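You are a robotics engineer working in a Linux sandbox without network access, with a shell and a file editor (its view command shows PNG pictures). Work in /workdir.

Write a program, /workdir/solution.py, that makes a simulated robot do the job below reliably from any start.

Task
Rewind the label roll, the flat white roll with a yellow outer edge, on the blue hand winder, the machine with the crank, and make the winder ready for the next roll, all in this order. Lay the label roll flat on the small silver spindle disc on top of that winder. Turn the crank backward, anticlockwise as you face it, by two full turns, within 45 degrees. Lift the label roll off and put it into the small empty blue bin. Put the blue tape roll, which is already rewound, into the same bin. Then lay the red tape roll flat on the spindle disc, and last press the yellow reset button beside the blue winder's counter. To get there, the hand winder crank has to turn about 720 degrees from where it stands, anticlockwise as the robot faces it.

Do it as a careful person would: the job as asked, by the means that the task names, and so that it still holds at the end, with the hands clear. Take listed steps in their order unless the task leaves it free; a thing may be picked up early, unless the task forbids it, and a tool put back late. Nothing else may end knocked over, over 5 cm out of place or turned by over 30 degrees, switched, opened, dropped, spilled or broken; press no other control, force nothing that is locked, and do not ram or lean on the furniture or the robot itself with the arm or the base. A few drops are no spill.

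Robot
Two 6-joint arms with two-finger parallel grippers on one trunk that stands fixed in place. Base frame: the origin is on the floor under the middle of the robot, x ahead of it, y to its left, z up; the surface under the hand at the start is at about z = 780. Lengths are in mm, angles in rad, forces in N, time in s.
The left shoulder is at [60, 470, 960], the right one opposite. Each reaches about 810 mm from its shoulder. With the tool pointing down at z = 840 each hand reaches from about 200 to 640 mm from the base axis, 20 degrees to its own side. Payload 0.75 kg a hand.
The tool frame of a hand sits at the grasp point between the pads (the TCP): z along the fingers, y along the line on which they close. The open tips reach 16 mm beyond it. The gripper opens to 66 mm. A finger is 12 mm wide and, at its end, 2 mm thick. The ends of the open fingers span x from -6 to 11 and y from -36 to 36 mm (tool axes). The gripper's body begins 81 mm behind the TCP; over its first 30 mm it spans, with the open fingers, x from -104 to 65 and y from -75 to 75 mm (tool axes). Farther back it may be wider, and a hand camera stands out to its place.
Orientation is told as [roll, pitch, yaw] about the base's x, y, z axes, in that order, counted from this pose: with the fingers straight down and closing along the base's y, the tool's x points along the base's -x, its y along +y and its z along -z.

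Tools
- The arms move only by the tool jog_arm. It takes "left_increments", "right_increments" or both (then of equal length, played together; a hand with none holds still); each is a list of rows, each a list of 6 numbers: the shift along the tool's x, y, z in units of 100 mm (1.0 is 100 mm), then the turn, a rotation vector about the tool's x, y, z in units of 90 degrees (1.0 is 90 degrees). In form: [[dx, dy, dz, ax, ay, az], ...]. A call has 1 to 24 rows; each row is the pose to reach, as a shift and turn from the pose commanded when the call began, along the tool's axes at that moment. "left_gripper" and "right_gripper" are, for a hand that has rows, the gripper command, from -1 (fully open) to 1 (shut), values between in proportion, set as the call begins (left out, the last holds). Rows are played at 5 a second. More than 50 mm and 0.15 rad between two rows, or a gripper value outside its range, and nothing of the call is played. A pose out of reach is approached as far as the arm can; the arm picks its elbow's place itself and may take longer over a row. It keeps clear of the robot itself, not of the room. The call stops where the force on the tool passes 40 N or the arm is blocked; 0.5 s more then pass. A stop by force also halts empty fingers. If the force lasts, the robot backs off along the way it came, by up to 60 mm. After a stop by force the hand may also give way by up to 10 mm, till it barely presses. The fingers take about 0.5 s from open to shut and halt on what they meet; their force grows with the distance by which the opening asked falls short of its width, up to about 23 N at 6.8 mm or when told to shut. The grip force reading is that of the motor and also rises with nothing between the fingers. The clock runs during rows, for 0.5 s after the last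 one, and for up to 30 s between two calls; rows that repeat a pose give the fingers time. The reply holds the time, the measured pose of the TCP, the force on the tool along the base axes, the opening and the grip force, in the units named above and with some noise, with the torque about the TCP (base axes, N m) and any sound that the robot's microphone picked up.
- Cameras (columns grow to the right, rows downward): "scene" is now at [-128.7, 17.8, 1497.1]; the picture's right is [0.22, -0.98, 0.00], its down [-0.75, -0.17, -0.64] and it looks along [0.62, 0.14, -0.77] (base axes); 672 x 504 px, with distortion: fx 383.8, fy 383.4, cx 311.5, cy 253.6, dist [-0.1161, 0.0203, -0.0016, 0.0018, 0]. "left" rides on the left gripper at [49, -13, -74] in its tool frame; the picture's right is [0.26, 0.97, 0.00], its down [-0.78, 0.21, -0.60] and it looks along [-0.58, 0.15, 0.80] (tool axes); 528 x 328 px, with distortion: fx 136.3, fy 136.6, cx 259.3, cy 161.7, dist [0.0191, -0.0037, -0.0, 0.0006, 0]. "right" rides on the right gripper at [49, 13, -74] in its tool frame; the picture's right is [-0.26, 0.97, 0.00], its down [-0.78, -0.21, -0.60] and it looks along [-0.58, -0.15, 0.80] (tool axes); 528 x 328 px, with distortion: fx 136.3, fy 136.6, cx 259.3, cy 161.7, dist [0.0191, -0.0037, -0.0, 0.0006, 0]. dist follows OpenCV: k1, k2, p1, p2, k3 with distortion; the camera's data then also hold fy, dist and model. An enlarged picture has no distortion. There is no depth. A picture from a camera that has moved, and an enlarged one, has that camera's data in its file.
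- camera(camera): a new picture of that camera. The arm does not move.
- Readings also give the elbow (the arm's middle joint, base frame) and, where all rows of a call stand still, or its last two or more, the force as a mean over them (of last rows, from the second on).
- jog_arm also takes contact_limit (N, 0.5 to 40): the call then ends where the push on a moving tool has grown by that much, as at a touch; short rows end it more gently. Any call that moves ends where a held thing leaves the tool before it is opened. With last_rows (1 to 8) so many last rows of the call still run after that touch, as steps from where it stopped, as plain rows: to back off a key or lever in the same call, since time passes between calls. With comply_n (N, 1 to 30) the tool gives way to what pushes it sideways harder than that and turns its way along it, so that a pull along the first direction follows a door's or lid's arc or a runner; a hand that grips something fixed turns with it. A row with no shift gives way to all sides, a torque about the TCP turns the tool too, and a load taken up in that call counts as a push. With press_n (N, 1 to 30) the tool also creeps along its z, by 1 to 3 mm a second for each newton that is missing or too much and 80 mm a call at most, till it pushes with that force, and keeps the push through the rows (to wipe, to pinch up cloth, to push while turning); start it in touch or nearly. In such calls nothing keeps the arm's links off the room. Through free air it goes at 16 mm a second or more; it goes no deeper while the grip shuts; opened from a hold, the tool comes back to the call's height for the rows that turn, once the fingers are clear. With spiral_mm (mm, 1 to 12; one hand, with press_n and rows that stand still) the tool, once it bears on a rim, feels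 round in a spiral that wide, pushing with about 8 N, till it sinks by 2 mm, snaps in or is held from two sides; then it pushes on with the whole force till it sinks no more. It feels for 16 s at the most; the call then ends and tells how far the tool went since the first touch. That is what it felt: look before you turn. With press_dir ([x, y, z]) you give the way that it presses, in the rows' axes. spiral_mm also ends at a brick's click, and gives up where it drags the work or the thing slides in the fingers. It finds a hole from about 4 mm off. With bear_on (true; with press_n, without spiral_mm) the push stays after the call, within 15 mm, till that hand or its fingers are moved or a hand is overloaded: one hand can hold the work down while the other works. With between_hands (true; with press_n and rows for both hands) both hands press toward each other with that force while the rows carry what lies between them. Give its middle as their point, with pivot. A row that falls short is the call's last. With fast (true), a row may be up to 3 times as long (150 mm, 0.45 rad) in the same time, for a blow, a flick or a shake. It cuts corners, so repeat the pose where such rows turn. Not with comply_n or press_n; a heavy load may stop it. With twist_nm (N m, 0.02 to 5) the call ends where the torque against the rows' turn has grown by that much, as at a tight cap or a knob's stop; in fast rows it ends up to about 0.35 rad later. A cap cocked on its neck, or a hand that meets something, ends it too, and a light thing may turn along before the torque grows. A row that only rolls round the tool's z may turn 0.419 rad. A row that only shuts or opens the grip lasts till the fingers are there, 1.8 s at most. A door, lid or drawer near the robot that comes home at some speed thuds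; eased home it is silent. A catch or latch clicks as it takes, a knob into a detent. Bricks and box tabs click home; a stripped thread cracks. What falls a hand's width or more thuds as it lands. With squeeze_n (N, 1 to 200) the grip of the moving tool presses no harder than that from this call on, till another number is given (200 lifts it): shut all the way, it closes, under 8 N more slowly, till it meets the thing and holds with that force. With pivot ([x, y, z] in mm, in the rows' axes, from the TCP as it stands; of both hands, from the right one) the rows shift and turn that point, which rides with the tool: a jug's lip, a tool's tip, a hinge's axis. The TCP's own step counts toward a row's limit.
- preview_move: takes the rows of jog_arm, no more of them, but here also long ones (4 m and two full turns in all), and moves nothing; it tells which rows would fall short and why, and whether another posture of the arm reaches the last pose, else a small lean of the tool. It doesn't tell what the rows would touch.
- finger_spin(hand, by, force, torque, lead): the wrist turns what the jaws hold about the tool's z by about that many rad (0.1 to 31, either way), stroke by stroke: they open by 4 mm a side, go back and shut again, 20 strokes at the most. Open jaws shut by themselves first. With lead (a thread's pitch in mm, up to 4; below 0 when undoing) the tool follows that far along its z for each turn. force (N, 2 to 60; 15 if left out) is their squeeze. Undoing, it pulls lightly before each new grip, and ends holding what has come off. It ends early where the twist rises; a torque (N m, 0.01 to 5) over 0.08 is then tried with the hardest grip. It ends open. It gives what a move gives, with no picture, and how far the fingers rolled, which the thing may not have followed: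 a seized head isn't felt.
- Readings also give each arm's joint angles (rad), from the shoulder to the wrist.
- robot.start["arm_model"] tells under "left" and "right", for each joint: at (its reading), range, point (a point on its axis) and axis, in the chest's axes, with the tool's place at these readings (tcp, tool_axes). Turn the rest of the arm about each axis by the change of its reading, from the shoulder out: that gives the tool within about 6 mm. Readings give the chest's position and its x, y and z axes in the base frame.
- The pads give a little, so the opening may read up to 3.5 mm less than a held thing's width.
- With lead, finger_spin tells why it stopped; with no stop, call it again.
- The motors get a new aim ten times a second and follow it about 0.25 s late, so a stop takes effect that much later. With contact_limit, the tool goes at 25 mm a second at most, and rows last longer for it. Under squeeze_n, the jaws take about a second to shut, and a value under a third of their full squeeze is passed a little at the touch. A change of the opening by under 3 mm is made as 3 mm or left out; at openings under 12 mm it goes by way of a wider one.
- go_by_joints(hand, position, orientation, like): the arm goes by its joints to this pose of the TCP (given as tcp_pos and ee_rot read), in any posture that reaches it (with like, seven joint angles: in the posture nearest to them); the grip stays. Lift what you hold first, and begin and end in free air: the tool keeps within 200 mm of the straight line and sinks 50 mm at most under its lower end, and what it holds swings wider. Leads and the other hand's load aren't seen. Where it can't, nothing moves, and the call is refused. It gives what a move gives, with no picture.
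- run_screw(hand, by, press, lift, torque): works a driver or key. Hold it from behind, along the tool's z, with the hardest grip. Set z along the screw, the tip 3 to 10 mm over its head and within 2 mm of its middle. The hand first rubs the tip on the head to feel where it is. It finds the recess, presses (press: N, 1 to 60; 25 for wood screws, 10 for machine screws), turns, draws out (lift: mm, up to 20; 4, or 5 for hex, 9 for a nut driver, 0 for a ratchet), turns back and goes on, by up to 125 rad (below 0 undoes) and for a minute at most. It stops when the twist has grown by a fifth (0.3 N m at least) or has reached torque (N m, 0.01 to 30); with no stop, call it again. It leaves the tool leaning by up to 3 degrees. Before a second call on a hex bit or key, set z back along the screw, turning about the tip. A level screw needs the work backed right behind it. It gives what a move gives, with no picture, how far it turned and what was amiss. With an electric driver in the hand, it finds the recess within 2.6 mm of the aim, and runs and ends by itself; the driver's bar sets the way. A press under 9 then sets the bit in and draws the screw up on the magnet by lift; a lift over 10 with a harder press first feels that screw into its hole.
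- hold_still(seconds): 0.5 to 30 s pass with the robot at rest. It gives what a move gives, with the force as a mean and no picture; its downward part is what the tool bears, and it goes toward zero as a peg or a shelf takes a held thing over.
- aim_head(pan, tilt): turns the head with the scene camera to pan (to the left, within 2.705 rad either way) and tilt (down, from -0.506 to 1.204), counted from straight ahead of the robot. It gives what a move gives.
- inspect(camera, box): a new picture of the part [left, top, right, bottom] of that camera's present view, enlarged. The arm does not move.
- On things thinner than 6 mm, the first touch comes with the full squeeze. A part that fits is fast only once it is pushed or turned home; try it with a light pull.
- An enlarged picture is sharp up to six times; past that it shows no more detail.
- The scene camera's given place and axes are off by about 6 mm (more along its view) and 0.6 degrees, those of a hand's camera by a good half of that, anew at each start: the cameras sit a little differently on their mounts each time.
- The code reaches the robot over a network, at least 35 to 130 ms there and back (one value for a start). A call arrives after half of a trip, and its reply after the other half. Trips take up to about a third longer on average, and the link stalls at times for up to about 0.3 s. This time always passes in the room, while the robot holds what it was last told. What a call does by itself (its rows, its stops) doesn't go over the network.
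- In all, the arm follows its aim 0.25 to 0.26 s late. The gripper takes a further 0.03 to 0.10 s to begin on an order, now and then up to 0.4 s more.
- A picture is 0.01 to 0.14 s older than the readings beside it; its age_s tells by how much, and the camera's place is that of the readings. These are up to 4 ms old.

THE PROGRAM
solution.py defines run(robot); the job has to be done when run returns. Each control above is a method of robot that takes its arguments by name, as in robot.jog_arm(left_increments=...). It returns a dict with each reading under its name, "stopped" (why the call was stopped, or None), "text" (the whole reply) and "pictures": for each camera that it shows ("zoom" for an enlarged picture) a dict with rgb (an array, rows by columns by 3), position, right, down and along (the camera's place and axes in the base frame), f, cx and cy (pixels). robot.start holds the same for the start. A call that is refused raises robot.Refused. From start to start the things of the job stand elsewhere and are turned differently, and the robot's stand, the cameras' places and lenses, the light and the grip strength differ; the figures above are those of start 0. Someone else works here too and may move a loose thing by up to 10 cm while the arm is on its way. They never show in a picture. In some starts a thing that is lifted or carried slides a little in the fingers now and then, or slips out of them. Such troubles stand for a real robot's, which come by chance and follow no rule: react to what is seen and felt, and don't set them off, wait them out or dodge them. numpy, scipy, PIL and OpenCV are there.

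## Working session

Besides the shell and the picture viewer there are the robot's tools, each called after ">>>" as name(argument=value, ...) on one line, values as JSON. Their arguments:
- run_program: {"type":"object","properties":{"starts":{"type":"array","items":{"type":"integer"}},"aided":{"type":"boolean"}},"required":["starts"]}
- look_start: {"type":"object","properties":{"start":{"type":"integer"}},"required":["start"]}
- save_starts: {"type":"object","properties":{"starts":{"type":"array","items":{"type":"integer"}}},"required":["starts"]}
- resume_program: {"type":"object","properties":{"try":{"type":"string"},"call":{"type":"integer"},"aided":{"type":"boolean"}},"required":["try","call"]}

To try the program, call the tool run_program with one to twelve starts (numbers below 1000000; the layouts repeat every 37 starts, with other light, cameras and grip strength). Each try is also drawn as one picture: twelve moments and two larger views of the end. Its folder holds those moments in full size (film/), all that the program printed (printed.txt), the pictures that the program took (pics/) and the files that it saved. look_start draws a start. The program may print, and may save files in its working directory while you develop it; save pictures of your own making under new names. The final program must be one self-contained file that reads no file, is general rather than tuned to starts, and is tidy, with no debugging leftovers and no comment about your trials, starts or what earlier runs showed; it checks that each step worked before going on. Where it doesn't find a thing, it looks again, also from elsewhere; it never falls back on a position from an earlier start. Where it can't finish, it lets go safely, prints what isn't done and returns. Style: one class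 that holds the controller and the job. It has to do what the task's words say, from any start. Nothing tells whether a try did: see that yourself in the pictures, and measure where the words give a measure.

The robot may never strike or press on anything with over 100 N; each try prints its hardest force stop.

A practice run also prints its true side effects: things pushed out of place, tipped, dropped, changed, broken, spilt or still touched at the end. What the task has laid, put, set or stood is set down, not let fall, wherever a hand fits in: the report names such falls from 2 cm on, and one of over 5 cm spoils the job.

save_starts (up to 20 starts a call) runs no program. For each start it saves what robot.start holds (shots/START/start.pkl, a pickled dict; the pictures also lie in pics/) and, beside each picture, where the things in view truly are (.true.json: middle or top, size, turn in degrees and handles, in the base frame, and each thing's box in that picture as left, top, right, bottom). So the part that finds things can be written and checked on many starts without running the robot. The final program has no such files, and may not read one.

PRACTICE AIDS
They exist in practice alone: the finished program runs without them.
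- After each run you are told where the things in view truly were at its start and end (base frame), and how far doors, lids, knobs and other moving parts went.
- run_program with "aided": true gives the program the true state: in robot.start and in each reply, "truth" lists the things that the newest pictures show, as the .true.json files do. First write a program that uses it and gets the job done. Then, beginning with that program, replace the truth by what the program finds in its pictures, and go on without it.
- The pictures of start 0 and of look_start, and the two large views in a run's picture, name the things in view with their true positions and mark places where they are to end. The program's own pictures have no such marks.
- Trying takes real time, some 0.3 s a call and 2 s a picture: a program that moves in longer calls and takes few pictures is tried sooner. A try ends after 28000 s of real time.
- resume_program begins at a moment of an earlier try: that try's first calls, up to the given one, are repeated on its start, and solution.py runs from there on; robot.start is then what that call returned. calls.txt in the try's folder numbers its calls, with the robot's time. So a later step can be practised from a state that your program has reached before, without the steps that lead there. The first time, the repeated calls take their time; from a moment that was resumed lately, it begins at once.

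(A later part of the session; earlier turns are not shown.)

View /workdir/v/x.png

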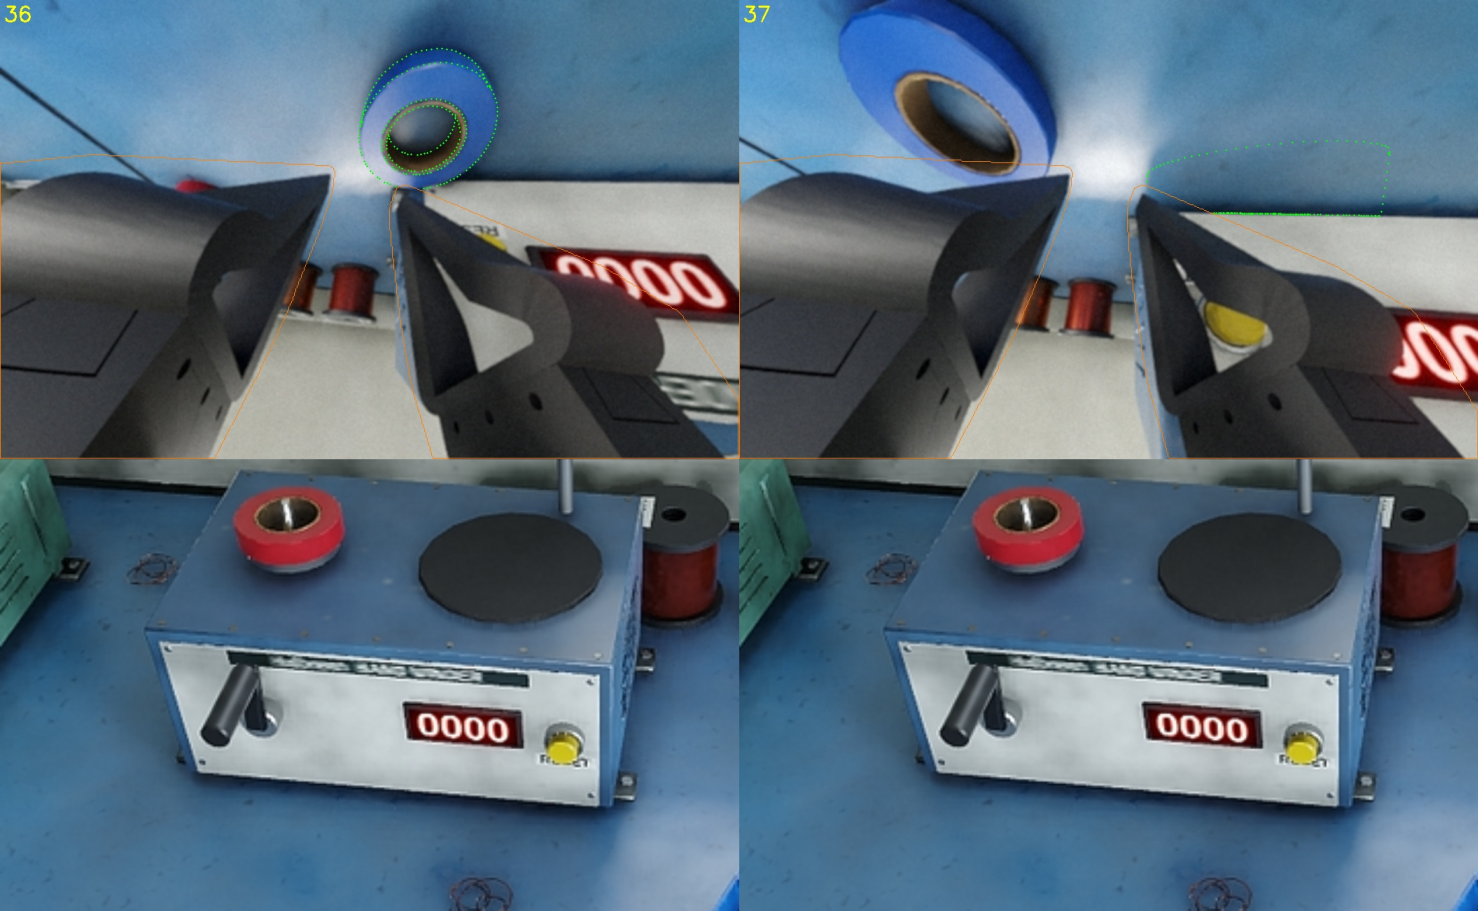

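```bash
cd /workdir && ls && wc -l job.py && cmp job.py solution.py && sed -n 1,420p job.py
```

```text
__pycache__
bins.py
data.py
dbg.py
dev.py
e1.py
e2.py
ed.py
ends.py
exp1.py
exp2.py
exp3.py
fit0.py
fr.py
fr2.py
job.py
last.py
lg.py
meas.py
meas2.py
mont.py
off.py
pics
plan.py
runs
shots
solution.py
start0
summ.py
t1.py
t10.py
t11.py
t12.py
t13.py
t14.py
t15.py
t16.py
t17.py
t18.py
t19.py
t2.py
t20.py
t21.py
t22.py
t23.py
t24.py
t25.py
t26.py
t27.py
t28.py
t29.py
t3.py
t30.py
t31.py
t32.py
t33.py
t34.py
t35.py
t35b.py
t36.py
t4.py
t5.py
t6.py
t7.py
t8.py
t9.py
tab.py
v
1692 job.py
"""Rewind the label roll on the hand winder and make the winder ready for the next roll.

Things are found by fitting 3D edge and colour models to the scene camera's pictures. The same
models, seen by a hand's camera, tell where that hand truly is. Lengths are in mm, angles in rad.
"""
from collections import namedtuple
from functools import partial

import cv2
import numpy as np
from scipy.spatial.transform import Rotation

Pose = namedtuple("Pose", "p R")
Solid = namedtuple("Solid", "p R half bore")  # a box, or with a bore a tube along its z
Model = namedtuple("Model", "edges probes")  # rows of (point, tangent) and of (point, colour)
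Roll = namedtuple("Roll", "radius core hole height colour depth")  # depth: of the fingertips
Load = namedtuple("Load", "hand name grip")  # grip: the tool's pose in the roll's frame

X, Y, Z = np.eye(3)
ORIGIN = Pose(np.zeros(3), np.eye(3))
DEG = np.pi / 180
TABLE = 780.0
STEP = 2.5  # between the points of a model's edge
EDGE_DOUBT = 2.5  # in pixels; large, since the points of one edge err together
BLUE, BLUISH, RED, YELLOW, BROWN, PALE, DARK = range(7)

# The arms.
HANDS = ("left", "right")
FINGERS_DOWN = np.diag([-1.0, 1.0, -1.0])
UPPER_ARM, FOREARM, WRIST, ELBOW_OFFSET = 305.9, 300.0, 199.7, 0.1974
LONG_REACH, REACH, FULL_STRETCH = 555.0, 597.0, 603.5  # of the wrist, from the shoulder
SAG = np.array([0.0, -21.8, -7.3, 0.0, -2.0, 0.0]) / 1000  # aim less reading, at each joint
FRICTION = np.array([3.2, 18.8, 8.0, 3.4, 5.0, 3.0]) / 1000  # half of each joint's dead band
FULL_GAP = 66.0
TIP = np.array([8.4, 0.0, 16.3])  # the fingertips' lowest corner when the tool tilts forward
NOSE = np.array([-6.0, 0.0, 17.0])  # and their foremost corner
# Rows of z, least and greatest x, least and greatest y; y counts outward from the pad.
FINGER = np.array([(-81, -22, 16, 10, 28), (-48, -23, 28, 5, 31), (-22, -14, 17, 2, 17),
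                   (0, -6.5, 12, 0, 8), (16.3, -1.5, 8.4, 0, 2)])
FINGER_EDGES = (((16.6, 16.9, -22), (8.4, 1.5, 16.3)),
                ((8.4, 0, 16.3), (-1.2, 0, 16.3), (-20, 4.5, -40)))
HAND_BOXES = (((-38, 20), np.arange(-75, 76, 15), (-81, -111)),  # finger rail
              ((32, 44, 54, 65), (-24, -8, 8, 24), (-72, -92)),  # hand camera
              ((-55, -70, -88, -106), (-22, 0, 22), (-81, -125)),  # camera bracket
              ((-28, 28), (-30, 30), (-130, -155, -180, -205, -230)))  # wrist

ROLLS = {"label roll": Roll(47.6, 30.0, 27.0, 26.0, YELLOW, 17.0),
         "blue tape roll": Roll(39.6, 25.0, 21.8, 19.0, BLUISH, 13.5),
         "red tape roll": Roll(39.6, 25.0, 21.8, 19.0, RED, 13.5)}
END_PLACES = {"label roll": "bin", "blue tape roll": "bin", "red tape roll": "disc"}

# Doubts about a pose, as shifts along and turns about x, y and z.
LYING = np.array([4, 4, 1.5, 2 * DEG, 2 * DEG, 0])  # the first guess at a flat roll
LEANING = np.array([9, 9, 4, 14 * DEG, 14 * DEG, 0])  # at one that has fallen on something
HELD = np.array([4.5, 3, 4, 5 * DEG, 7.5 * DEG, 0])  # at one between the pads, in its own frame
FAR = np.array([7, 7, 4, 2.5 * DEG, 2.5 * DEG, 2.5 * DEG])  # a hand that has come a long way
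NEAR = np.array([4, 4, 3, 1.5 * DEG, 1.5 * DEG, 1.5 * DEG])  # a hand that has just looked
PRIOR = 0.006  # what it takes off a fit's score to be out by the doubt

# The winder, counted from the table under the crank's hub; x leads into the machine.
HUB = np.array([0.0, 0.0, 85.0])
CRANK_RADIUS, HANDLE_RADIUS, HANDLE_END, HANDLE_ROOT = 55.0, 9.2, -95.0, -30.0
ARM_PLACE, ARM_RADIUS = -23.5, 6.3
DISC, DISC_RADIUS, PIN_HEIGHT = np.array([111.0, 0.0, 164.0]), 35.0, 28.0
BUTTON, BUTTON_RADIUS, BUTTON_TRAVEL = np.array([-19.0, -225.0, 80.0]), 11.5, 6.0
BARE_PANEL = ((0,), (-80, -50, 45), (30, 70, 110))
HOUSING = ((1, 216), (-260, 80), (0, 150))
BENCH = ((-300, 330), (-700, 250))
KEEP_OUT = (((85, 200), (-215, -145), (360, 430)),  # pulley
            ((175, 197), (-211, -189), (150, 430)),  # its post
            ((195, 340), (-500, -280), (0, 100)),  # wire spools
            ((-65, 340), (240, 800), (0, 280)),  # the machine to the left
            ((-25, 340), (-1200, -730), (0, 260)),  # the machine to the right
            ((0, 140), (-740, -630), (0, 45)))  # its tray

# The bin, counted from the table under its middle; x leads to its low front.
BIN_FLOOR, BIN_HEIGHT = 5.0, 70.0
THICK_WALL = 22.0  # added to its walls in planning, so that no finger is planned through them

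# Planning.
TILTS = (2, 12, 22, 30, 38, 46, 54)
GRIPS = [(hand, tilt * DEG, side) for hand in HANDS for tilt in TILTS for side in (1, -1)]
YAWS = np.arange(0, 360, 10) * DEG
HOVER = 50.0  # above a grip, from where the hand looks and goes straight down
DESCENTS = {"disc": (HOVER, PIN_HEIGHT + 10, 10), "bin": (85, 74, 38), "bench": (HOVER, 35, 18)}
RELAY_COST, TOO_COSTLY = 6.0, 200.0
GRIP_RANGE = 735.0  # on the bench, from under a shoulder
DRAG_LENGTH, DRAG_TILTS = 85.0, (56 * DEG, 44 * DEG)
LOOKOUTS = (("right", -170, -430), ("left", -190, -130), ("left", -130, 150))  # from the winder
CRANK_TILT, CRANK_GRIP, CRANK_GAP, CRANK_BACK = 24 * DEG, -80.0, 46.0, 35.0


class Retry(Exception):
    """A step went wrong and can be tried again after a new look."""


# ---------------------------------------------------------------------------------- geometry

def unit(v):
    return v / np.maximum(np.linalg.norm(v, axis=-1, keepdims=True), 1e-9)


def capped(v, length):
    return unit(v) * min(np.linalg.norm(v), length)


def turn(vector):
    return Rotation.from_rotvec(vector).as_matrix()


def turn_of(R):
    return Rotation.from_matrix(R).as_rotvec()


def about(axis, angle):
    return turn(np.multiply.outer(angle, axis))


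def align(a, b):
    """The least turn that takes the direction a to b."""
    return turn(unit(np.cross(a, b)) * np.arccos(np.clip(a @ b, -1, 1)))


def tool_axes(yaw, tilt):
    """Fingers closing level, and tilted forward from straight down in the direction yaw."""
    return about(Z, yaw) @ about(Y, -tilt) @ FINGERS_DOWN


def to_base(frame, points):
    return points @ frame.R.T + frame.p


def to_local(frame, points):
    return (points - frame.p) @ frame.R


def compose(a, b, *more):
    """The pose b, given in the frame a (or in many), in a's own outer frame; and so on."""
    pose = Pose(a.p + a.R @ b.p, a.R @ b.R)
    return compose(pose, *more) if more else pose


def inverse(a):
    return Pose(-a.p @ a.R, a.R.T)


def raised(pose, height):
    return Pose(pose.p + height * Z, pose.R)


def blend(a, b, count):
    """So many poses along the straight way from a to b, the last of them b."""
    t = np.arange(1, count + 1)[:, None] / count
    return Pose(a.p + t * (b.p - a.p), a.R @ turn(t * turn_of(a.R.T @ b.R)))


def lean_of(pose):
    return np.arccos(min(abs(pose.R[2, 2]), 1.0))


def spread(poses, points):
    """The points as they lie in each of many poses."""
    return points @ np.swapaxes(poses.R, -1, -2) + poses.p[..., None, :]


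def excess(value, limit, scale):
    return (np.maximum(value - limit, 0) / scale) ** 2


def grid(*axes):
    return np.stack(np.meshgrid(*axes, indexing="ij"), -1).reshape(-1, len(axes)).astype(float)


def box(frame, xs, ys, zs):
    low, high = np.sort([xs, ys, zs], axis=1).T
    return Solid(to_base(frame, (low + high) / 2), frame.R, (high - low) / 2, None)


def tube(a, b, radius, bore=0.0):
    half = np.array([radius, radius, np.linalg.norm(b - a) / 2])
    return Solid((a + b) / 2, align(Z, unit(b - a)), half, bore)


def clearance(points, solids, cap=40.0):
    """The signed distance from each point to the nearest solid, up to cap."""
    flat = points.reshape(-1, 3)
    nearest = np.full(len(flat), cap, float)
    low, high = flat.min(0, initial=np.inf), flat.max(0, initial=-np.inf)
    for solid in solids:
        extent = np.abs(solid.R) @ solid.half + cap
        if (solid.p - extent > high).any() or (solid.p + extent < low).any():
            continue
        near = np.flatnonzero((np.abs(flat - solid.p) < extent).all(1))
        q = np.abs(to_local(solid, flat[near]))
        if solid.bore is None:
            q = q - solid.half
        else:
            r = np.hypot(q[:, 0], q[:, 1])
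            radial = np.maximum(r - solid.half[0], solid.bore - r if solid.bore else -np.inf)
            q = np.stack([radial, q[:, 2] - solid.half[2]], 1)
        distance = np.linalg.norm(np.maximum(q, 0), axis=1) + np.minimum(q.max(1), 0)
        nearest[near] = np.minimum(nearest[near], distance)
    return nearest.reshape(points.shape[:-1])


# ------------------------------------------------------------------------------------ models

def circle(centre, radius, count=None, axis=Z):
    count = count or round(2 * np.pi * radius / STEP)
    a = (np.arange(count) + 0.5) * 2 * np.pi / count
    R = align(Z, axis)
    out, along = np.c_[np.cos(a), np.sin(a), 0 * a], np.c_[-np.sin(a), np.cos(a), 0 * a]
    return np.hstack([centre + radius * out @ R.T, along @ R.T])


def polyline(corners):
    corners, rows = np.array(corners, float), []
    for a, b in zip(corners, corners[1:]):
        count = max(1, round(np.linalg.norm(b - a) / STEP))
        points = a + np.outer((np.arange(count) + 0.5) / count, b - a)
        rows.append(np.hstack([points, np.tile(unit(b - a), (count, 1))]))
    return np.vstack(rows)


def panel(x, ys, zs):
    return polyline([(x, ys[i], zs[j]) for i, j in ((0, 0), (1, 0), (1, 1), (0, 1), (0, 0))])


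def flanks(a, b, radius_a, radius_b, eye):
    """The two outlines of a cylinder or cone from a to b, as seen from eye."""
    axis = unit(b - a)
    view = eye - a - axis * ((eye - a) @ axis)
    cos = min(radius_a / max(np.linalg.norm(view), 1e-6), 0.9)
    across = np.sqrt(1 - cos ** 2) * unit(np.cross(axis, view))
    outs = [cos * unit(view) + across, cos * unit(view) - across]
    return np.vstack([polyline([a + radius_a * out, b + radius_b * out]) for out in outs])


def painted(points, colour):
    return np.c_[points[:, :3], np.full(len(points), colour)]


def roll_solid(roll, pose):
    return Solid(pose.p, pose.R, np.array([roll.radius, roll.radius, roll.height / 2]), roll.hole)


def roll_model(roll, eye):
    top = Z * roll.height / 2 * (1 if eye[2] >= 0 else -1)
    edges = [circle(top, roll.radius), circle(top, roll.core), circle(top, roll.hole),
             circle(-top, roll.radius), circle(-top, roll.hole),
             flanks(-top, top, roll.radius, roll.radius, eye)]
    face = PALE if roll.colour == YELLOW else roll.colour
    outer, inner = circle(0.2 * top, roll.radius, 48), circle(0.4 * top, roll.hole, 36)
    facing = [(unit(eye - c[:, :3]) * np.cross(c[:, 3:], Z)).sum(1) for c in (outer, inner)]
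    probes = [painted(outer[facing[0] > 0.28], roll.colour),
              painted(inner[facing[1] < -0.2], BROWN),
              painted(circle(top, (roll.radius + roll.core) / 2, 14), face)]
    return Model(np.vstack(edges), np.vstack(probes))


def bin_solids(pose, thicker=0.0):
    """The bin's walls, which can be made thicker on their outer side."""
    wide = 69 + thicker
    solids = [box(pose, (-100 - thicker, -96), (-wide, wide), (0, BIN_HEIGHT))]
    for s in (1, -1):
        solids += [box(pose, (-100, 76), (64 * s, wide * s), (0, 62)),
                   box(pose, (76, 99), (64 * s, wide * s), (20, 47)),
                   box(pose, (-100, 68), (61 * s, (wide + 4) * s), (64, BIN_HEIGHT))]
    front = Pose(to_base(pose, np.array([77.0, 0, BIN_FLOOR])), pose.R @ about(Y, 0.48))
    return solids + [box(front, (0, 4 + thicker), (-69, 69), (0, 41))]


def bin_model():
    edges = [polyline([(x, -y, z), (x, y, z)]) for x, y, z in (
        (-100, 73, 70), (-96, 61, 70), (100, 70, 40), (95, 64, 40), (-96, 64, 5), (77, 64, 5))]
    across = np.arange(-50, 51, 20)
    probes = [grid([-98], across, [25, 50]), grid([88], across, [22])]
    for s in (1, -1):
        lines = ([(-100, 73, 70), (68, 73, 70), (68, 61, 70), (-96, 61, 70)],
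                 [(68, 68, 66), (100, 68, 40), (79, 69, 0), (-100, 69, 0), (-100, 69, 64)],
                 [(95, 64, 40), (77, 64, 5), (-96, 64, 5), (-96, 64, 62)])
        edges += [polyline(np.array(line) * [1, s, 1]) for line in lines]
        probes.append(grid(np.arange(-80, 61, 20), [66 * s], [25, 48]))
    return Model(np.vstack(edges), painted(np.vstack(probes), BLUE))


def bin_rim():
    """The part of the bin's model that shows from all sides."""
    edges, probes = bin_model()
    return Model(edges[edges[:, 2] > 38], probes)


def handle_place(angle):
    """The crank handle's axis; the angle counts anticlockwise from the top."""
    return HUB + CRANK_RADIUS * about(X, -angle) @ Z


def crank_tubes(angle):
    handle = handle_place(angle)
    return ((handle + HANDLE_END * X, handle + HANDLE_ROOT * X, HANDLE_RADIUS),
            (HUB + ARM_PLACE * X, handle + ARM_PLACE * X, ARM_RADIUS))


def crank_model(angle, eye):
    tubes = crank_tubes(angle)
    end = tubes[0][0]
    edges = [circle(end, HANDLE_RADIUS, axis=X)] + [flanks(a, b, r, r, eye) for a, b, r in tubes]
    return Model(np.vstack(edges), painted(circle(end, HANDLE_RADIUS / 2, 8, X), DARK))


def winder_model(eye):
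    (front, back), (right, left), (_, top) = HOUSING
    edges = [panel(0, (-250, 70), (10, 140)), panel(0, (-200, 20), (124, 136)),
             panel(-4, (-194, -106), (66, 102)), circle(HUB - 14 * X, 13.5, axis=X),
             circle(BUTTON, BUTTON_RADIUS, axis=X), circle(BUTTON + 11 * X, 14.5, axis=X),
             flanks(BUTTON, BUTTON + 11 * X, BUTTON_RADIUS, BUTTON_RADIUS, eye),
             polyline([(front, left, 0), (front, left, top), (back, left, top), (back, right, top),
                       (front, right, top), (front, right, 0)]),
             polyline([(front, left, top), (front, right, top)]),
             circle(DISC, DISC_RADIUS), circle(DISC - 12 * Z, DISC_RADIUS),
             flanks(DISC, DISC + PIN_HEIGHT * Z, 5.8, 3.0, eye),
             circle(np.array([107.0, -170, top + 3]), 70)]
    probes = [painted(grid([-4], np.arange(-180, -119, 12), [74, 95]), RED),
              painted(circle(BUTTON, 5, 8, X), YELLOW), painted(circle(DISC, 20, 8), PALE),
              painted(grid(*BARE_PANEL), PALE)]
    return Model(np.vstack(edges), np.vstack(probes))


def placed(model, pose):
    edges, probes = model
    return Model(np.hstack([to_base(pose, edges[:, :3]), edges[:, 3:] @ pose.R.T]),
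                 np.c_[to_base(pose, probes[:, :3]), probes[:, 3]])


def joined(*models):
    return Model(*(np.vstack(parts) for parts in zip(*models)))


def finger_points(gap):
    """Points along the edges of each of the two fingers."""
    zs = np.linspace(FINGER[0, 0], FINGER[-1, 0], 11)
    sections = np.stack([np.interp(zs, FINGER[:, 0], column) for column in FINGER.T], 1)
    points = np.vstack([sections[:, [i, j, 0]] for i in (1, 2) for j in (3, 4)])
    return np.stack([(points + Y * gap / 2) * [1, s, 1] for s in (1, -1)])


def finger_model(gap):
    edges = np.vstack([polyline(np.array(line) + Y * gap / 2) for line in FINGER_EDGES])
    return Model(np.vstack([edges, edges * [1, -1, 1, 1, -1, 1]]), np.zeros((0, 4)))


def hand_points(gap):
    return np.vstack([*finger_points(gap), *(grid(*axes) for axes in HAND_BOXES)])


def wall_grip(roll, tilt, side):
    """The tool's pose in a roll's frame, with one finger in the hole and one outside."""
    R = tool_axes(0.0, tilt)
    return Pose(np.array([0, side * ((roll.radius + roll.hole) / 2 - 1),
                          roll.height / 2 - roll.depth - (R @ TIP)[2]]), R)


def open_gap(roll):
    return roll.radius - roll.hole + 18


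# ------------------------------------------------------------------------------------ the job

class WinderJob:
    """The controller of both arms, their sight and planning, and the steps of the job."""

    def __init__(self, robot):
        self.robot = robot
        self.reply = robot.start
        self.random = np.random.default_rng(0)
        chest = np.array(robot.start["chest position"])
        self.shoulder = {h: chest + robot.start["arm_model"][h]["point"][1] for h in HANDS}
        self.aim = {h: self.reading(h) for h in HANDS}  # the commanded pose
        self.trim = {h: np.zeros(6) for h in HANDS}  # learnt part of the joints' sag
        self.shift = {h: np.zeros(3) for h in HANDS}  # true place less the read one
        self.twist = {h: np.eye(3) for h in HANDS}  # true axes in the read ones
        self.usual_shift = np.zeros(3)  # the part of the shift that is common to all postures
        self.error_at_winder = None  # the left hand's shift and twist in front of the winder
        self.mount = dict.fromkeys((*HANDS, "scene"), ORIGIN)  # error of a camera's place
        self.white = np.ones(3)  # the colour in which the scene camera shows the winder's panel
        self.load = None
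        self.pan = self.overview = self.winder = self.bin = None
        self.surveyed = None  # the reply after which the bench was last surveyed
        self.crank = 0.0  # anticlockwise from the top, with its full turns
        self.crank_goal = None
        self.rolls = {}
        self.litter = []
        self.setbacks = self.relays = 0  # in the present step
        self.fumbles = 0  # setbacks since a roll was last taken up
        self.clicks = 0  # that the microphone has heard

    # -------------------------------------------------------------------------------- motion

    def reading(self, hand):
        R = Rotation.from_euler("xyz", self.reply[hand + "_ee_rot"]).as_matrix() @ FINGERS_DOWN
        return Pose(np.array(self.reply[hand + "_tcp_pos"], float), R)

    def pose(self, hand):
        """Where the tool truly is, as far as its camera has shown."""
        p, R = self.reading(hand)
        return Pose(p + self.shift[hand], R @ self.twist[hand])

    def as_read(self, hand, pose):
        return Pose(pose.p - self.shift[hand], pose.R @ self.twist[hand].T)

    def gap(self, hand):
        return self.reply[hand + "_opening"]

    def joints(self, hand, pose):
        """The joint angles, elbow up, of one pose or many, and the wrist's reach."""
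        w = pose.p - WRIST * pose.R[..., 2] - self.shoulder[hand]
        reach = np.linalg.norm(w, axis=-1)
        d = np.clip(reach, 100, FULL_STRETCH)
        waist = np.arctan2(w[..., 1], w[..., 0])
        lift = np.arccos((UPPER_ARM ** 2 + d ** 2 - FOREARM ** 2) / (2 * UPPER_ARM * d))
```

```bash
cd /workdir && sed -n 420,860p job.py
```

```text
        lift = np.arccos((UPPER_ARM ** 2 + d ** 2 - FOREARM ** 2) / (2 * UPPER_ARM * d))
        shoulder = np.arccos(w[..., 2] / reach) - lift - ELBOW_OFFSET
        bend = np.arccos((d ** 2 - UPPER_ARM ** 2 - FOREARM ** 2) / (2 * UPPER_ARM * FOREARM))
        elbow = bend + ELBOW_OFFSET
        M = np.swapaxes(about(Z, waist) @ about(Y, shoulder + elbow), -1, -2) @ pose.R
        way = np.where(M[..., 0, 2] < -0.45 * np.abs(M[..., 1, 2]), -1, 1)  # that the wrist bends
        wrist = [np.arctan2(way * M[..., 1, 2], way * M[..., 0, 2]),
                 way * np.arccos(np.clip(M[..., 2, 2], -1, 1)),
                 np.arctan2(way * M[..., 2, 1], -way * M[..., 2, 0])]
        return np.stack([waist, shoulder, elbow, *wrist], -1), reach

    def forward(self, hand, q):
        q = np.moveaxis(q, -1, 0)
        upper = about(Z, q[0]) @ about(Y, q[1] + ELBOW_OFFSET)
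        fore = about(Z, q[0]) @ about(Y, q[1] + q[2])
        R = fore @ about(Z, q[3]) @ about(Y, q[4]) @ about(Z, q[5])
        p = UPPER_ARM * upper[..., 2] + FOREARM * fore[..., 2] + WRIST * R[..., 2]
        return Pose(self.shoulder[hand] + p, R)

    def joints_now(self, hand):
        return self.joints(hand, self.reading(hand))[0]

    def joints_for(self, hand, pose):
        return self.joints(hand, self.as_read(hand, pose))[0]

    def row_counts(self, hand, path, step):
        """How many rows each leg of a joint path needs at step mm a row."""
        p, R = self.forward(hand, path)
        turns = np.linalg.norm(turn_of(np.swapaxes(R[:-1], 1, 2) @ R[1:]), axis=1)
        turns = np.maximum(turns, np.abs(np.diff(path, axis=0)).max(1) / 1.3)
        return np.maximum(np.linalg.norm(np.diff(p, axis=0), axis=1) / step,
                          turns / min(0.11, step / 130))

    def jog(self, hand, rows, **options):
        options[hand + "_increments"] = np.asarray(rows).tolist()
        self.reply = self.robot.jog_arm(**options)
        self.clicks += "click" in self.reply["text"]
        if self.reply["stopped"]:
            self.aim[hand], self.trim[hand] = self.reading(hand), np.zeros(6)
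            raise Retry(self.reply["stopped"])

    def play(self, hand, poses):
        """Commands these poses one after another, in rows no longer than the robot allows."""
        aims = [self.aim[hand]]
        for pose in poses:
            p, R = compose(inverse(aims[-1]), pose)
            count = 1 + int(max(np.linalg.norm(p) / 46, np.linalg.norm(turn_of(R)) / 0.135))
            aims += [Pose(*parts) for parts in zip(*blend(aims[-1], pose, count))]
        for first in range(1, len(aims), 24):
            part = aims[first:first + 24]
            rows = [compose(inverse(self.aim[hand]), aim) for aim in part]
            self.jog(hand, [np.r_[p / 100, turn_of(R) / (np.pi / 2)] for p, R in rows])
            self.aim[hand] = part[-1]
            p, R = compose(inverse(self.aim[hand]), self.reading(hand))
            if np.linalg.norm(p) > 70 or np.linalg.norm(turn_of(R)) > 0.3:
                self.aim[hand], self.trim[hand] = self.reading(hand), np.zeros(6)
                raise Retry(f"the {hand} arm falls short of its way")

    def follow(self, hand, path, step, free=True, restarts=2):
        """Runs a joint path, aiming each joint ahead by its sag and its friction.

        In a stretched arm that friction can read as a force; a free move so stopped is restarted.
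        """
        now = self.joints_now(hand)
        path = np.vstack([now, path])
        along = np.r_[0, np.cumsum(self.row_counts(hand, path, step) + 1e-6)]
        marks = np.linspace(0, along[-1], int(np.ceil(along[-1])) + 1)
        path = np.stack([np.interp(marks, along, column) for column in path.T], 1)
        aims, bias = [], SAG + self.trim[hand]
        slack = np.clip((self.joints(hand, self.aim[hand])[0] - now - bias) / FRICTION, -1, 1)
        for before, q in zip(path, path[1:]):
            slack = np.clip(slack + (q - before) / 0.001, -1, 1)
            aims.append(self.forward(hand, q + bias + FRICTION * slack))
        try:
            self.play(hand, aims)
        except Retry as why:
            now, reach = self.joints(hand, self.reading(hand))
            if not (free and restarts and reach > LONG_REACH and "force" in str(why)):
                raise
            passed = np.linalg.norm(path[:-1] - now, axis=1).argmin()
            self.follow(hand, path[passed + 1:], step, free, restarts - 1)
            return
        if free:
            error = (path[-1] - self.joints_now(hand)) * (np.abs(slack) == 1)
            self.trim[hand] = np.clip(self.trim[hand] + 0.5 * error, -0.04, 0.04)

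    def line(self, hand, start, end):
        """The joint path of a straight move between two true poses."""
        return self.joints_for(hand, blend(start, end, 8))

    def reach_for(self, hand, pose):
        return self.joints(hand, self.as_read(hand, pose))[1]

    def move(self, hand, goal, step=15.0, within=None, free=True):
        """Moves straight to a true pose; with a tolerance, corrects till it is there."""
        if within and self.reach_for(hand, goal) > FULL_STRETCH:
            raise Retry(f"the {hand} arm is too short for this way")
        trim = self.trim[hand]
        for blocked_from in (18, 12, 9, 7):
            self.follow(hand, self.line(hand, self.pose(hand), goal), step, free)
            error = np.linalg.norm(self.pose(hand).p - goal.p)
            if within is None or error < within:
                return
            if error > blocked_from:
                self.trim[hand] = trim
                self.relax(hand)
                raise Retry(f"the {hand} hand does not get where it should")

    def move_by(self, hand, offset, **options):
        p, R = self.pose(hand)
        self.move(hand, Pose(p + offset, R), **options)

    def set_gap(self, hand, gap):
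        command = float(np.clip(1 - 2 * gap / FULL_GAP, -1, 1))
        self.jog(hand, np.zeros((1, 6)), **{hand + "_gripper": command})

    def within_reach(self, hand, pose, reach=REACH):
        """The pose, drawn back toward the shoulder as far as the arm's length demands."""
        back = unit((self.shoulder[hand] - pose.p) * [1, 1, 0])
        p = pose.p + np.arange(0, 300, 2.5)[:, None] * back
        return Pose(p[np.argmax(self.reach_for(hand, Pose(p, pose.R)) < reach)], pose.R)

    def bent(self, hand, pose):
        """The pose, tipped down where the wrist would be so straight that the arm loses its way."""
        waist, _, _, _, wrist, _ = self.joints_for(hand, pose)
        return Pose(pose.p, about(about(Z, waist) @ Y, max(0.36 - wrist, 0)) @ pose.R)

    def travel(self, hand, goal):
        """Goes up, across and down to a pose, as low as leaves the hand and its load clear."""
        start, solids, outline, best = self.pose(hand), self.solids(), self.outline(hand), None
        for height in np.arange(TABLE + 60, TABLE + 341, 20):
            for draw_back in (0, 60, 140):
                ends = []
                for end in (start, goal):
                    back = unit((self.shoulder[hand] - end.p) * [1, 1, 0])
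                    far = np.linalg.norm((end.p - self.shoulder[hand])[:2]) > 380
                    p = end.p + Z * max(0, height - end.p[2]) + back * draw_back * far
                    ends.append(self.within_reach(hand, self.bent(hand, Pose(p, end.R))))
                legs = [self.line(hand, start, ends[0]),
                        np.linspace(*(self.joints_for(hand, end) for end in ends), 30)[1:],
                        self.line(hand, ends[1], goal)]
                path = np.vstack([self.joints_now(hand), *legs])
                p, R = self.forward(hand, path)
                poses = Pose(p + self.shift[hand], R @ self.twist[hand])
                points = spread(poses, outline)
                room = np.minimum(clearance(points, solids, 45), points[..., 2] - TABLE).min(1)
                off_ends = np.minimum(room[0] + 0.3 * np.linalg.norm(p - p[0], axis=1),
                                      room[-1] + 0.3 * np.linalg.norm(p - p[-1], axis=1))
                short = np.maximum(np.minimum(35, off_ends) - room, 0).max()
                straight = min(0.3, path[0, 4], path[-1, 4]) - path[:, 4].min()  # of the wrist
                cost = (short ** 2 + excess(straight, 0, 0.02)
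                        + np.linalg.norm(np.diff(p, axis=0), axis=1).sum() / 20)
                if best is None or cost < best[0]:
                    best = cost, path[1:]
        self.follow(hand, best[1], 32)

    def holds(self, hand):
        return self.load is not None and self.load.hand == hand

    def outline(self, hand):
        """Points of a hand and its load, in the tool's frame."""
        points = hand_points(self.gap(hand))
        if not self.holds(hand):
            return points
        roll = ROLLS[self.load.name]
        rims = [circle(-Z * roll.height / 2, r, 24)[:, :3] for r in (roll.radius, roll.hole)]
        return np.vstack([points, to_local(self.load.grip, np.vstack(rims))])

    def park(self, hand):
        """Takes a hand out of the scene camera's way; a held roll stays level, over the bench."""
        side = np.sign(self.shoulder[hand][1])
        if self.holds(hand):
            place = Pose(self.shoulder[hand] + [345, -10 * side, -90], np.eye(3))
            frame = self.best_yaw(hand, self.load.grip, place, self.gap(hand), self.solids())[1]
            self.travel(hand, compose(frame, self.load.grip))
            return
        goal = Pose(self.shoulder[hand] + [260, 30 * side, 40], tool_axes(0.1 * side, 15 * DEG))
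        if np.linalg.norm(self.pose(hand).p - goal.p) > 60:
            self.travel(hand, goal)
            self.restate_aim(hand, self.as_read(hand, goal))

    def restate_aim(self, hand, pose):
        """A move by the joints into the usual posture, after which the commanded pose is known."""
        angles = Rotation.from_matrix(pose.R @ FINGERS_DOWN).as_euler("xyz")
        mirror = -np.sign(self.shoulder[hand][1])
        posture = np.insert(self.joints(hand, pose)[0] * [mirror, 1, 1, mirror, 1, mirror], 2, 0)
        try:
            self.reply = self.robot.go_by_joints(hand=hand, position=pose.p.tolist(),
                                                 orientation=angles.tolist(), like=posture.tolist())
        except self.robot.Refused:
            return
        self.aim[hand] = self.reading(hand) if self.reply["stopped"] else pose
        self.trim[hand] = np.zeros(6)

    # ------------------------------------------------------------------------------ pictures

    def picture(self, camera, region=None):
        """A picture with its edge and colour maps; a hand's is placed where the hand truly is."""
        if region is None:
            reply = self.robot.camera(camera=camera)
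        else:
            reply = self.robot.inspect(camera=camera, box=[int(round(v)) for v in region])
        shot = dict(reply["pictures"]["zoom" if region is not None else camera])
        frame = Pose(np.array(shot["position"], float),
                     np.stack([shot["right"], shot["down"], shot["along"]], 1))
        shot["mask"] = np.ones(shot["rgb"].shape[:2], np.float32)
        shot["frame"], white = compose(frame, self.mount["scene"]), self.white
        if camera in HANDS:
            read, true = self.reading(camera), self.pose(camera)
            shot["frame"] = compose(true, self.mount[camera], inverse(read), frame)
            for finger in finger_points(self.gap(camera)):
                self.blank(shot, to_base(true, finger))
            white = np.median(shot["rgb"][shot["mask"] == 0], 0) + 10  # the fingers are grey
        self.add_maps(shot, white)
        return shot

    @staticmethod
    def add_maps(shot, white):
        gains = white.mean() / white
        rgb = (shot["rgb"] * (gains / 255)).astype(np.float32)
        shot["tone"] = cv2.GaussianBlur(np.sqrt(rgb), (0, 0), 0.8)
        gx, gy = (cv2.Sobel(shot["tone"], cv2.CV_32F, i, 1 - i) / 8 for i in (1, 0))
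        power = (gx * gx + gy * gy).sum(2)
        floor = 0.010 ** 2 + 5 * np.median(power)
        shot["edges"] = np.dstack([(gx * gx - gy * gy).sum(2), (2 * gx * gy).sum(2)]) / (
            power + floor)[..., None]
        rgb = np.minimum(rgb, np.float32(gains.min()))  # what is overexposed stays white
        r, g, b = np.moveaxis(cv2.GaussianBlur(rgb, (0, 0), 0.8) + 0.02, 2, 0)
        high, low = np.maximum(np.maximum(r, g), b), np.minimum(np.minimum(r, g), b)
        blue, red = (b - np.maximum(r, g)) / b, (r - np.maximum(g, b)) / r
        ramps = {BLUE: (blue, 0.3, 0.55), BLUISH: (blue, -0.02, 0.25), RED: (red, 0.02, 0.3),
                 YELLOW: ((np.minimum(r, g) - b) / high, 0.25, 0.55),
                 BROWN: (np.minimum((r - b) / (r + b), g / r - 0.5), -0.08, 0.08),
                 PALE: (np.minimum(low / high, high + 0.4), 0.65, 0.85),
                 DARK: (np.minimum(low / high, 1.05 - high), 0.5, 0.75)}
        rivals = (BLUISH, RED)  # glare pales both, so each also counts against the other
        shot["colours"] = {colour: np.clip((v - a) / (z - a), -0.7 * (colour in rivals), 1)
                           for colour, (v, a, z) in ramps.items()}

    @staticmethod
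    def project(shot, points):
        q = to_local(shot["frame"], points)
        depth = np.maximum(q[..., 2], 1.0)
        x, y = np.clip(q[..., 0] / depth, -9, 9), np.clip(q[..., 1] / depth, -9, 9)
        if "dist" in shot:
            k1, k2, p1, p2, k3 = shot["dist"]
            r2 = np.minimum(x * x + y * y, 2 * (shot["cx"] / shot["f"]) ** 2)
            k = 1 + r2 * (k1 + r2 * (k2 + r2 * k3))
            x, y = (x * k + 2 * p1 * x * y + p2 * (r2 + 2 * x * x),
                    y * k + 2 * p2 * x * y + p1 * (r2 + 2 * y * y))
        fx, fy = shot["f"], shot.get("fy", shot["f"])
        return np.stack([fx * x + shot["cx"], fy * y + shot["cy"]], -1)

    @staticmethod
    def sample(image, pixels):
        """The image's values at a 2D array of pixels, and zero outside it."""
        return cv2.remap(image, pixels.astype(np.float32), None, cv2.INTER_LINEAR)

    def blank(self, shot, points):
        """Marks what lies behind a convex body as not to be used."""
        pixels = np.clip(self.project(shot, points), -2000, 2000).astype(np.int32)
        hull = cv2.convexHull(pixels)
        cv2.fillConvexPoly(shot["mask"], hull, 0)
        cv2.polylines(shot["mask"], [hull], True, 0, 7)

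    def zoom(self, points):
        """An enlarged scene picture that holds all these points."""
        height, width = self.overview["rgb"].shape[:2]
        pixels = self.project(self.overview, points)
        low, high = pixels.min(0) - 6, pixels.max(0) + 6
        size = np.array([width, height]) * np.clip(((high - low) / [width, height]).max(), 1 / 5, 1)
        corner = np.clip((low + high - size) / 2, 0, [width, height] - size)
        return self.picture("scene", np.r_[corner, corner + size])

    @staticmethod
    def hidden(shot, points, solids):
        """Which points lie behind one of the solids."""
        eye, steps = shot["frame"].p, np.arange(2, 260, 2.5)
        rays = points[:, None] + unit(eye - points)[:, None] * steps[:, None]
        before_eye = steps < np.linalg.norm(eye - points, axis=1)[:, None]
        return ((clearance(rays, solids, 1.0) < -0.9) & before_eye).any(1)

    def visible(self, shot, model, solids):
        """The part of a model that shows in a picture, its edge points spaced evenly there."""
        def shown(rows):
            if len(rows):
                pixels = self.project(shot, rows[:, :3])
                rows = rows[self.sample(shot["mask"], pixels[None])[0] > 0.9]
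            return rows[~self.hidden(shot, rows[:, :3], solids)]

        edges = shown(model.edges)
        ends = [self.project(shot, edges[:, :3] + along * edges[:, 3:]) for along in (0, STEP)]
        lengths = np.linalg.norm(ends[1] - ends[0], axis=1)
        marks = np.floor(np.cumsum(lengths) / max(2.5, lengths.sum() / 280))
        return Model(edges[np.diff(marks, prepend=0) > 0], shown(model.probes))

    def match(self, shot, model, pivot, moves, blur=0.0):
        """How well edges and colours fit, for each of the model's shifts and turns about pivot."""
        edges = shot["edges"] * shot["mask"][..., None]
        if blur:
            edges = cv2.GaussianBlur(edges, (0, 0), blur) * np.sqrt(1 + (blur / 1.5) ** 2)
        scores = []
        for part in np.array_split(moves, 1 + len(moves) // 1500):
            Rt, centre = np.swapaxes(turn(part[:, 3:]), 1, 2), pivot + part[:, None, :3]
            points = (model.edges[:, :3] - pivot) @ Rt + centre
            pixels = self.project(shot, points)
            t = self.project(shot, points + model.edges[:, 3:] @ Rt) - pixels
            a, b = np.moveaxis(self.sample(edges, pixels), -1, 0)
            tx, ty = t[..., 0], t[..., 1]
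            agree = (a * (ty * ty - tx * tx) - b * 2 * tx * ty) / (tx * tx + ty * ty + 1e-9)
            colour, wanted = np.ones(len(part)), np.unique(model.probes[:, 3]).astype(int)
            for k in wanted:
                probes = (model.probes[model.probes[:, 3] == k, :3] - pivot) @ Rt + centre
                share = self.sample(shot["colours"][k], self.project(shot, probes)).mean(1)
                colour *= (0.03 + 0.97 * np.maximum(share, 0)) ** (1 / len(wanted))
            scores.append(np.c_[agree.mean(1), colour])
        return np.vstack(scores)

    def search(self, shot, model, pivot, moves, jitter, weight=np.zeros((6, 6))):
        """Breeds the best of the tried moves, ever finer; weight holds the moves near zero."""
        distance = np.median(np.linalg.norm(model.edges[:, :3] - shot["frame"].p, axis=1))
        for scale in (1.0, 0.7, 0.45, 0.3, 0.15):
            blur = min(0.5 * scale * jitter[:3].max() * shot["f"] / distance, 5.0)
            score = self.match(shot, model, pivot, moves, blur) @ [1, 0.6]
            best = moves[np.argsort(PRIOR * ((moves @ weight) * moves).sum(1) - score)[:60]]
            young = self.random.normal(np.repeat(best, 16, 0), 0.7 * scale * jitter)
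            moves = np.vstack([best, young])
        return best[0]

    def slopes(self, shot, edges, pivot):
        """Each edge point's pixel and normal, and how far a shift or turn moves it along that."""
        points = edges[:, :3]
        pixels = self.project(shot, points)
        normal = unit(self.project(shot, points + edges[:, 3:]) - pixels)[:, ::-1] * [1, -1]
        pulls = np.stack([((self.project(shot, points + 0.1 * axis) - pixels) * normal).sum(1) / 0.1
                          for axis in (X, Y, Z)], 1)
        return pixels, normal, np.hstack([pulls, np.cross(points - pivot, pulls)])

    def refine(self, shot, model, pivot, move, weight):
        """Draws the model onto the nearest edges; gives the move."""
        def slopes_now():
            R = turn(move[3:])
            edges = placed(model, Pose(pivot + move[:3] - R @ pivot, R)).edges
            return self.slopes(shot, edges, pivot + move[:3])

        index = np.arange(len(model.edges))
        for width in (4.0, 3.0, 2.0, 2.0):
            pixels, normal, _ = slopes_now()
            offsets = np.arange(-width - 1, width + 1.1, 0.5)
            tones = self.sample(shot["tone"], pixels[:, None] + offsets[:, None] * normal[:, None])
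            slope = np.linalg.norm(tones[:, 2:] - tones[:, :-2], axis=2)
            before, here, after = slope[:, :-2], slope[:, 1:-1], slope[:, 2:]
            merit = ((here >= before) & (here > after) & (here > 0.015)) * np.sqrt(here) * np.exp(
                -0.5 * (offsets[2:-2] / width) ** 2)
            k = merit.argmax(1)
            a, b, c = before[index, k], here[index, k], after[index, k]
            found = offsets[k + 2] + 0.25 * (a - c) / np.minimum(a - 2 * b + c, -1e-9)
            target = pixels + found[:, None] * normal
            for _ in range(3):
                pixels, _, J = slopes_now()
                errors = ((pixels - target) * normal).sum(1)
                trust = (merit.max(1) > 0) / ((1 + (2.5 * errors / width) ** 2) * EDGE_DOUBT) ** 2
                move = move - np.linalg.solve(J.T @ (J * trust[:, None]) + weight,
                                              J.T @ (trust * errors) + weight @ move)
        return move

    def locate(self, shot, build, pose, doubt, others=(), wide=True):
        """Fits one thing near a pose; gives its pose and how well its edges and colours fit.

        build(pose, eye) gives the thing's model, in the base frame, and its solids.
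        """
        doubt = np.maximum(doubt, 1e-4)
        weight, eye, move = np.diag(doubt ** -2.0), shot["frame"].p, np.zeros(6)
        for stage in ("search", "refine", "judge")[0 if wide else 1:]:
            now = Pose(pose.p + move[:3], turn(move[3:]) @ pose.R)
            model, solids = build(now, eye)
            model = self.visible(shot, model, [*solids, *others])
            if len(model.edges) < 20:
                return now, np.zeros(2)
            if stage == "judge":
                return now, self.match(shot, model, now.p, np.zeros((1, 6)))[0]
            back = turn(-move[3:])
            model = placed(model, Pose(pose.p - back @ now.p, back))
            if stage == "search":
                moves = self.random.normal(size=(2500, 6)) * doubt
                move = self.search(shot, model, pose.p, moves, doubt / 2, weight)
            else:
                move = self.refine(shot, model, pose.p, move, weight)

    # ------------------------------------------------------------------------------ the room

    @staticmethod
    def roll_builder(name):
        roll = ROLLS[name]
        return lambda pose, eye: (placed(roll_model(roll, to_local(pose, eye)), pose),
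                                  [roll_solid(roll, pose)])

    @staticmethod
    def build_bin(pose, eye):
        return placed(bin_model(), pose), bin_solids(pose)

    def build_winder(self, pose, eye, crank=None):
        """The winder; with the crank's angle, the crank is a part of its model."""
        model = winder_model(to_local(pose, eye))
        if crank is not None:
            model = joined(model, crank_model(crank, to_local(pose, eye)))
        return placed(model, pose), self.winder_solids(pose, crank)

    def winder_solids(self, pose, crank=None):
        """The housing with what stands out from it; the last two solids are the crank."""
        tubes = ((DISC - 12 * Z, DISC, DISC_RADIUS), (DISC, DISC + PIN_HEIGHT * Z, 3.5),
                 (BUTTON, BUTTON * [0, 1, 1], BUTTON_RADIUS), (HUB - 14 * X, HUB, 13.5),
                 *crank_tubes(self.crank if crank is None else crank))
        return [box(pose, *HOUSING),
                *(tube(to_base(pose, a), to_base(pose, b), radius) for a, b, radius in tubes)]

    def solids(self, but=None, work=None):
        """All that a hand must keep clear of, the table aside, when it works at a place."""
        solids = [box(ORIGIN, (-300, 170), (-700, 700), (600, 835))]  # own deck
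        if self.winder:
            solids += self.winder_solids(self.winder)[:-2 if but == "crank" else None]
            solids += [box(self.winder, *b) for b in KEEP_OUT]
        if self.bin and work and self.in_bin(work.p):
            solids += bin_solids(self.bin, THICK_WALL)
        elif self.bin:
            solids += bin_solids(self.bin) + [box(self.bin, (-96, 77), (-64, 64), (0, 64))]
        return solids + self.roll_solids(but) + self.litter

    def roll_solids(self, but=None):
        return [roll_solid(ROLLS[name], pose) for name, pose in self.rolls.items() if name != but]

    def sweep(self, shot, model, places, yaws=(0.0,), count=3, apart=45.0):
        """The best few distinct poses for an upright model among these places."""
        rows = grid(np.arange(len(places)), yaws)
        moves = np.c_[places[rows[:, 0].astype(int)], np.outer(rows[:, 1], Z)]
        distance = np.linalg.norm(places.mean(0) - shot["frame"].p)
        model = Model(model.edges[::1 + len(model.edges) // 150], model.probes)
        score = self.match(shot, model, np.zeros(3), moves, 3.0 * shot["f"] / distance) @ [1, 1]
        poses = []
        for _ in range(count):
            best = moves[score.argmax()]
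```

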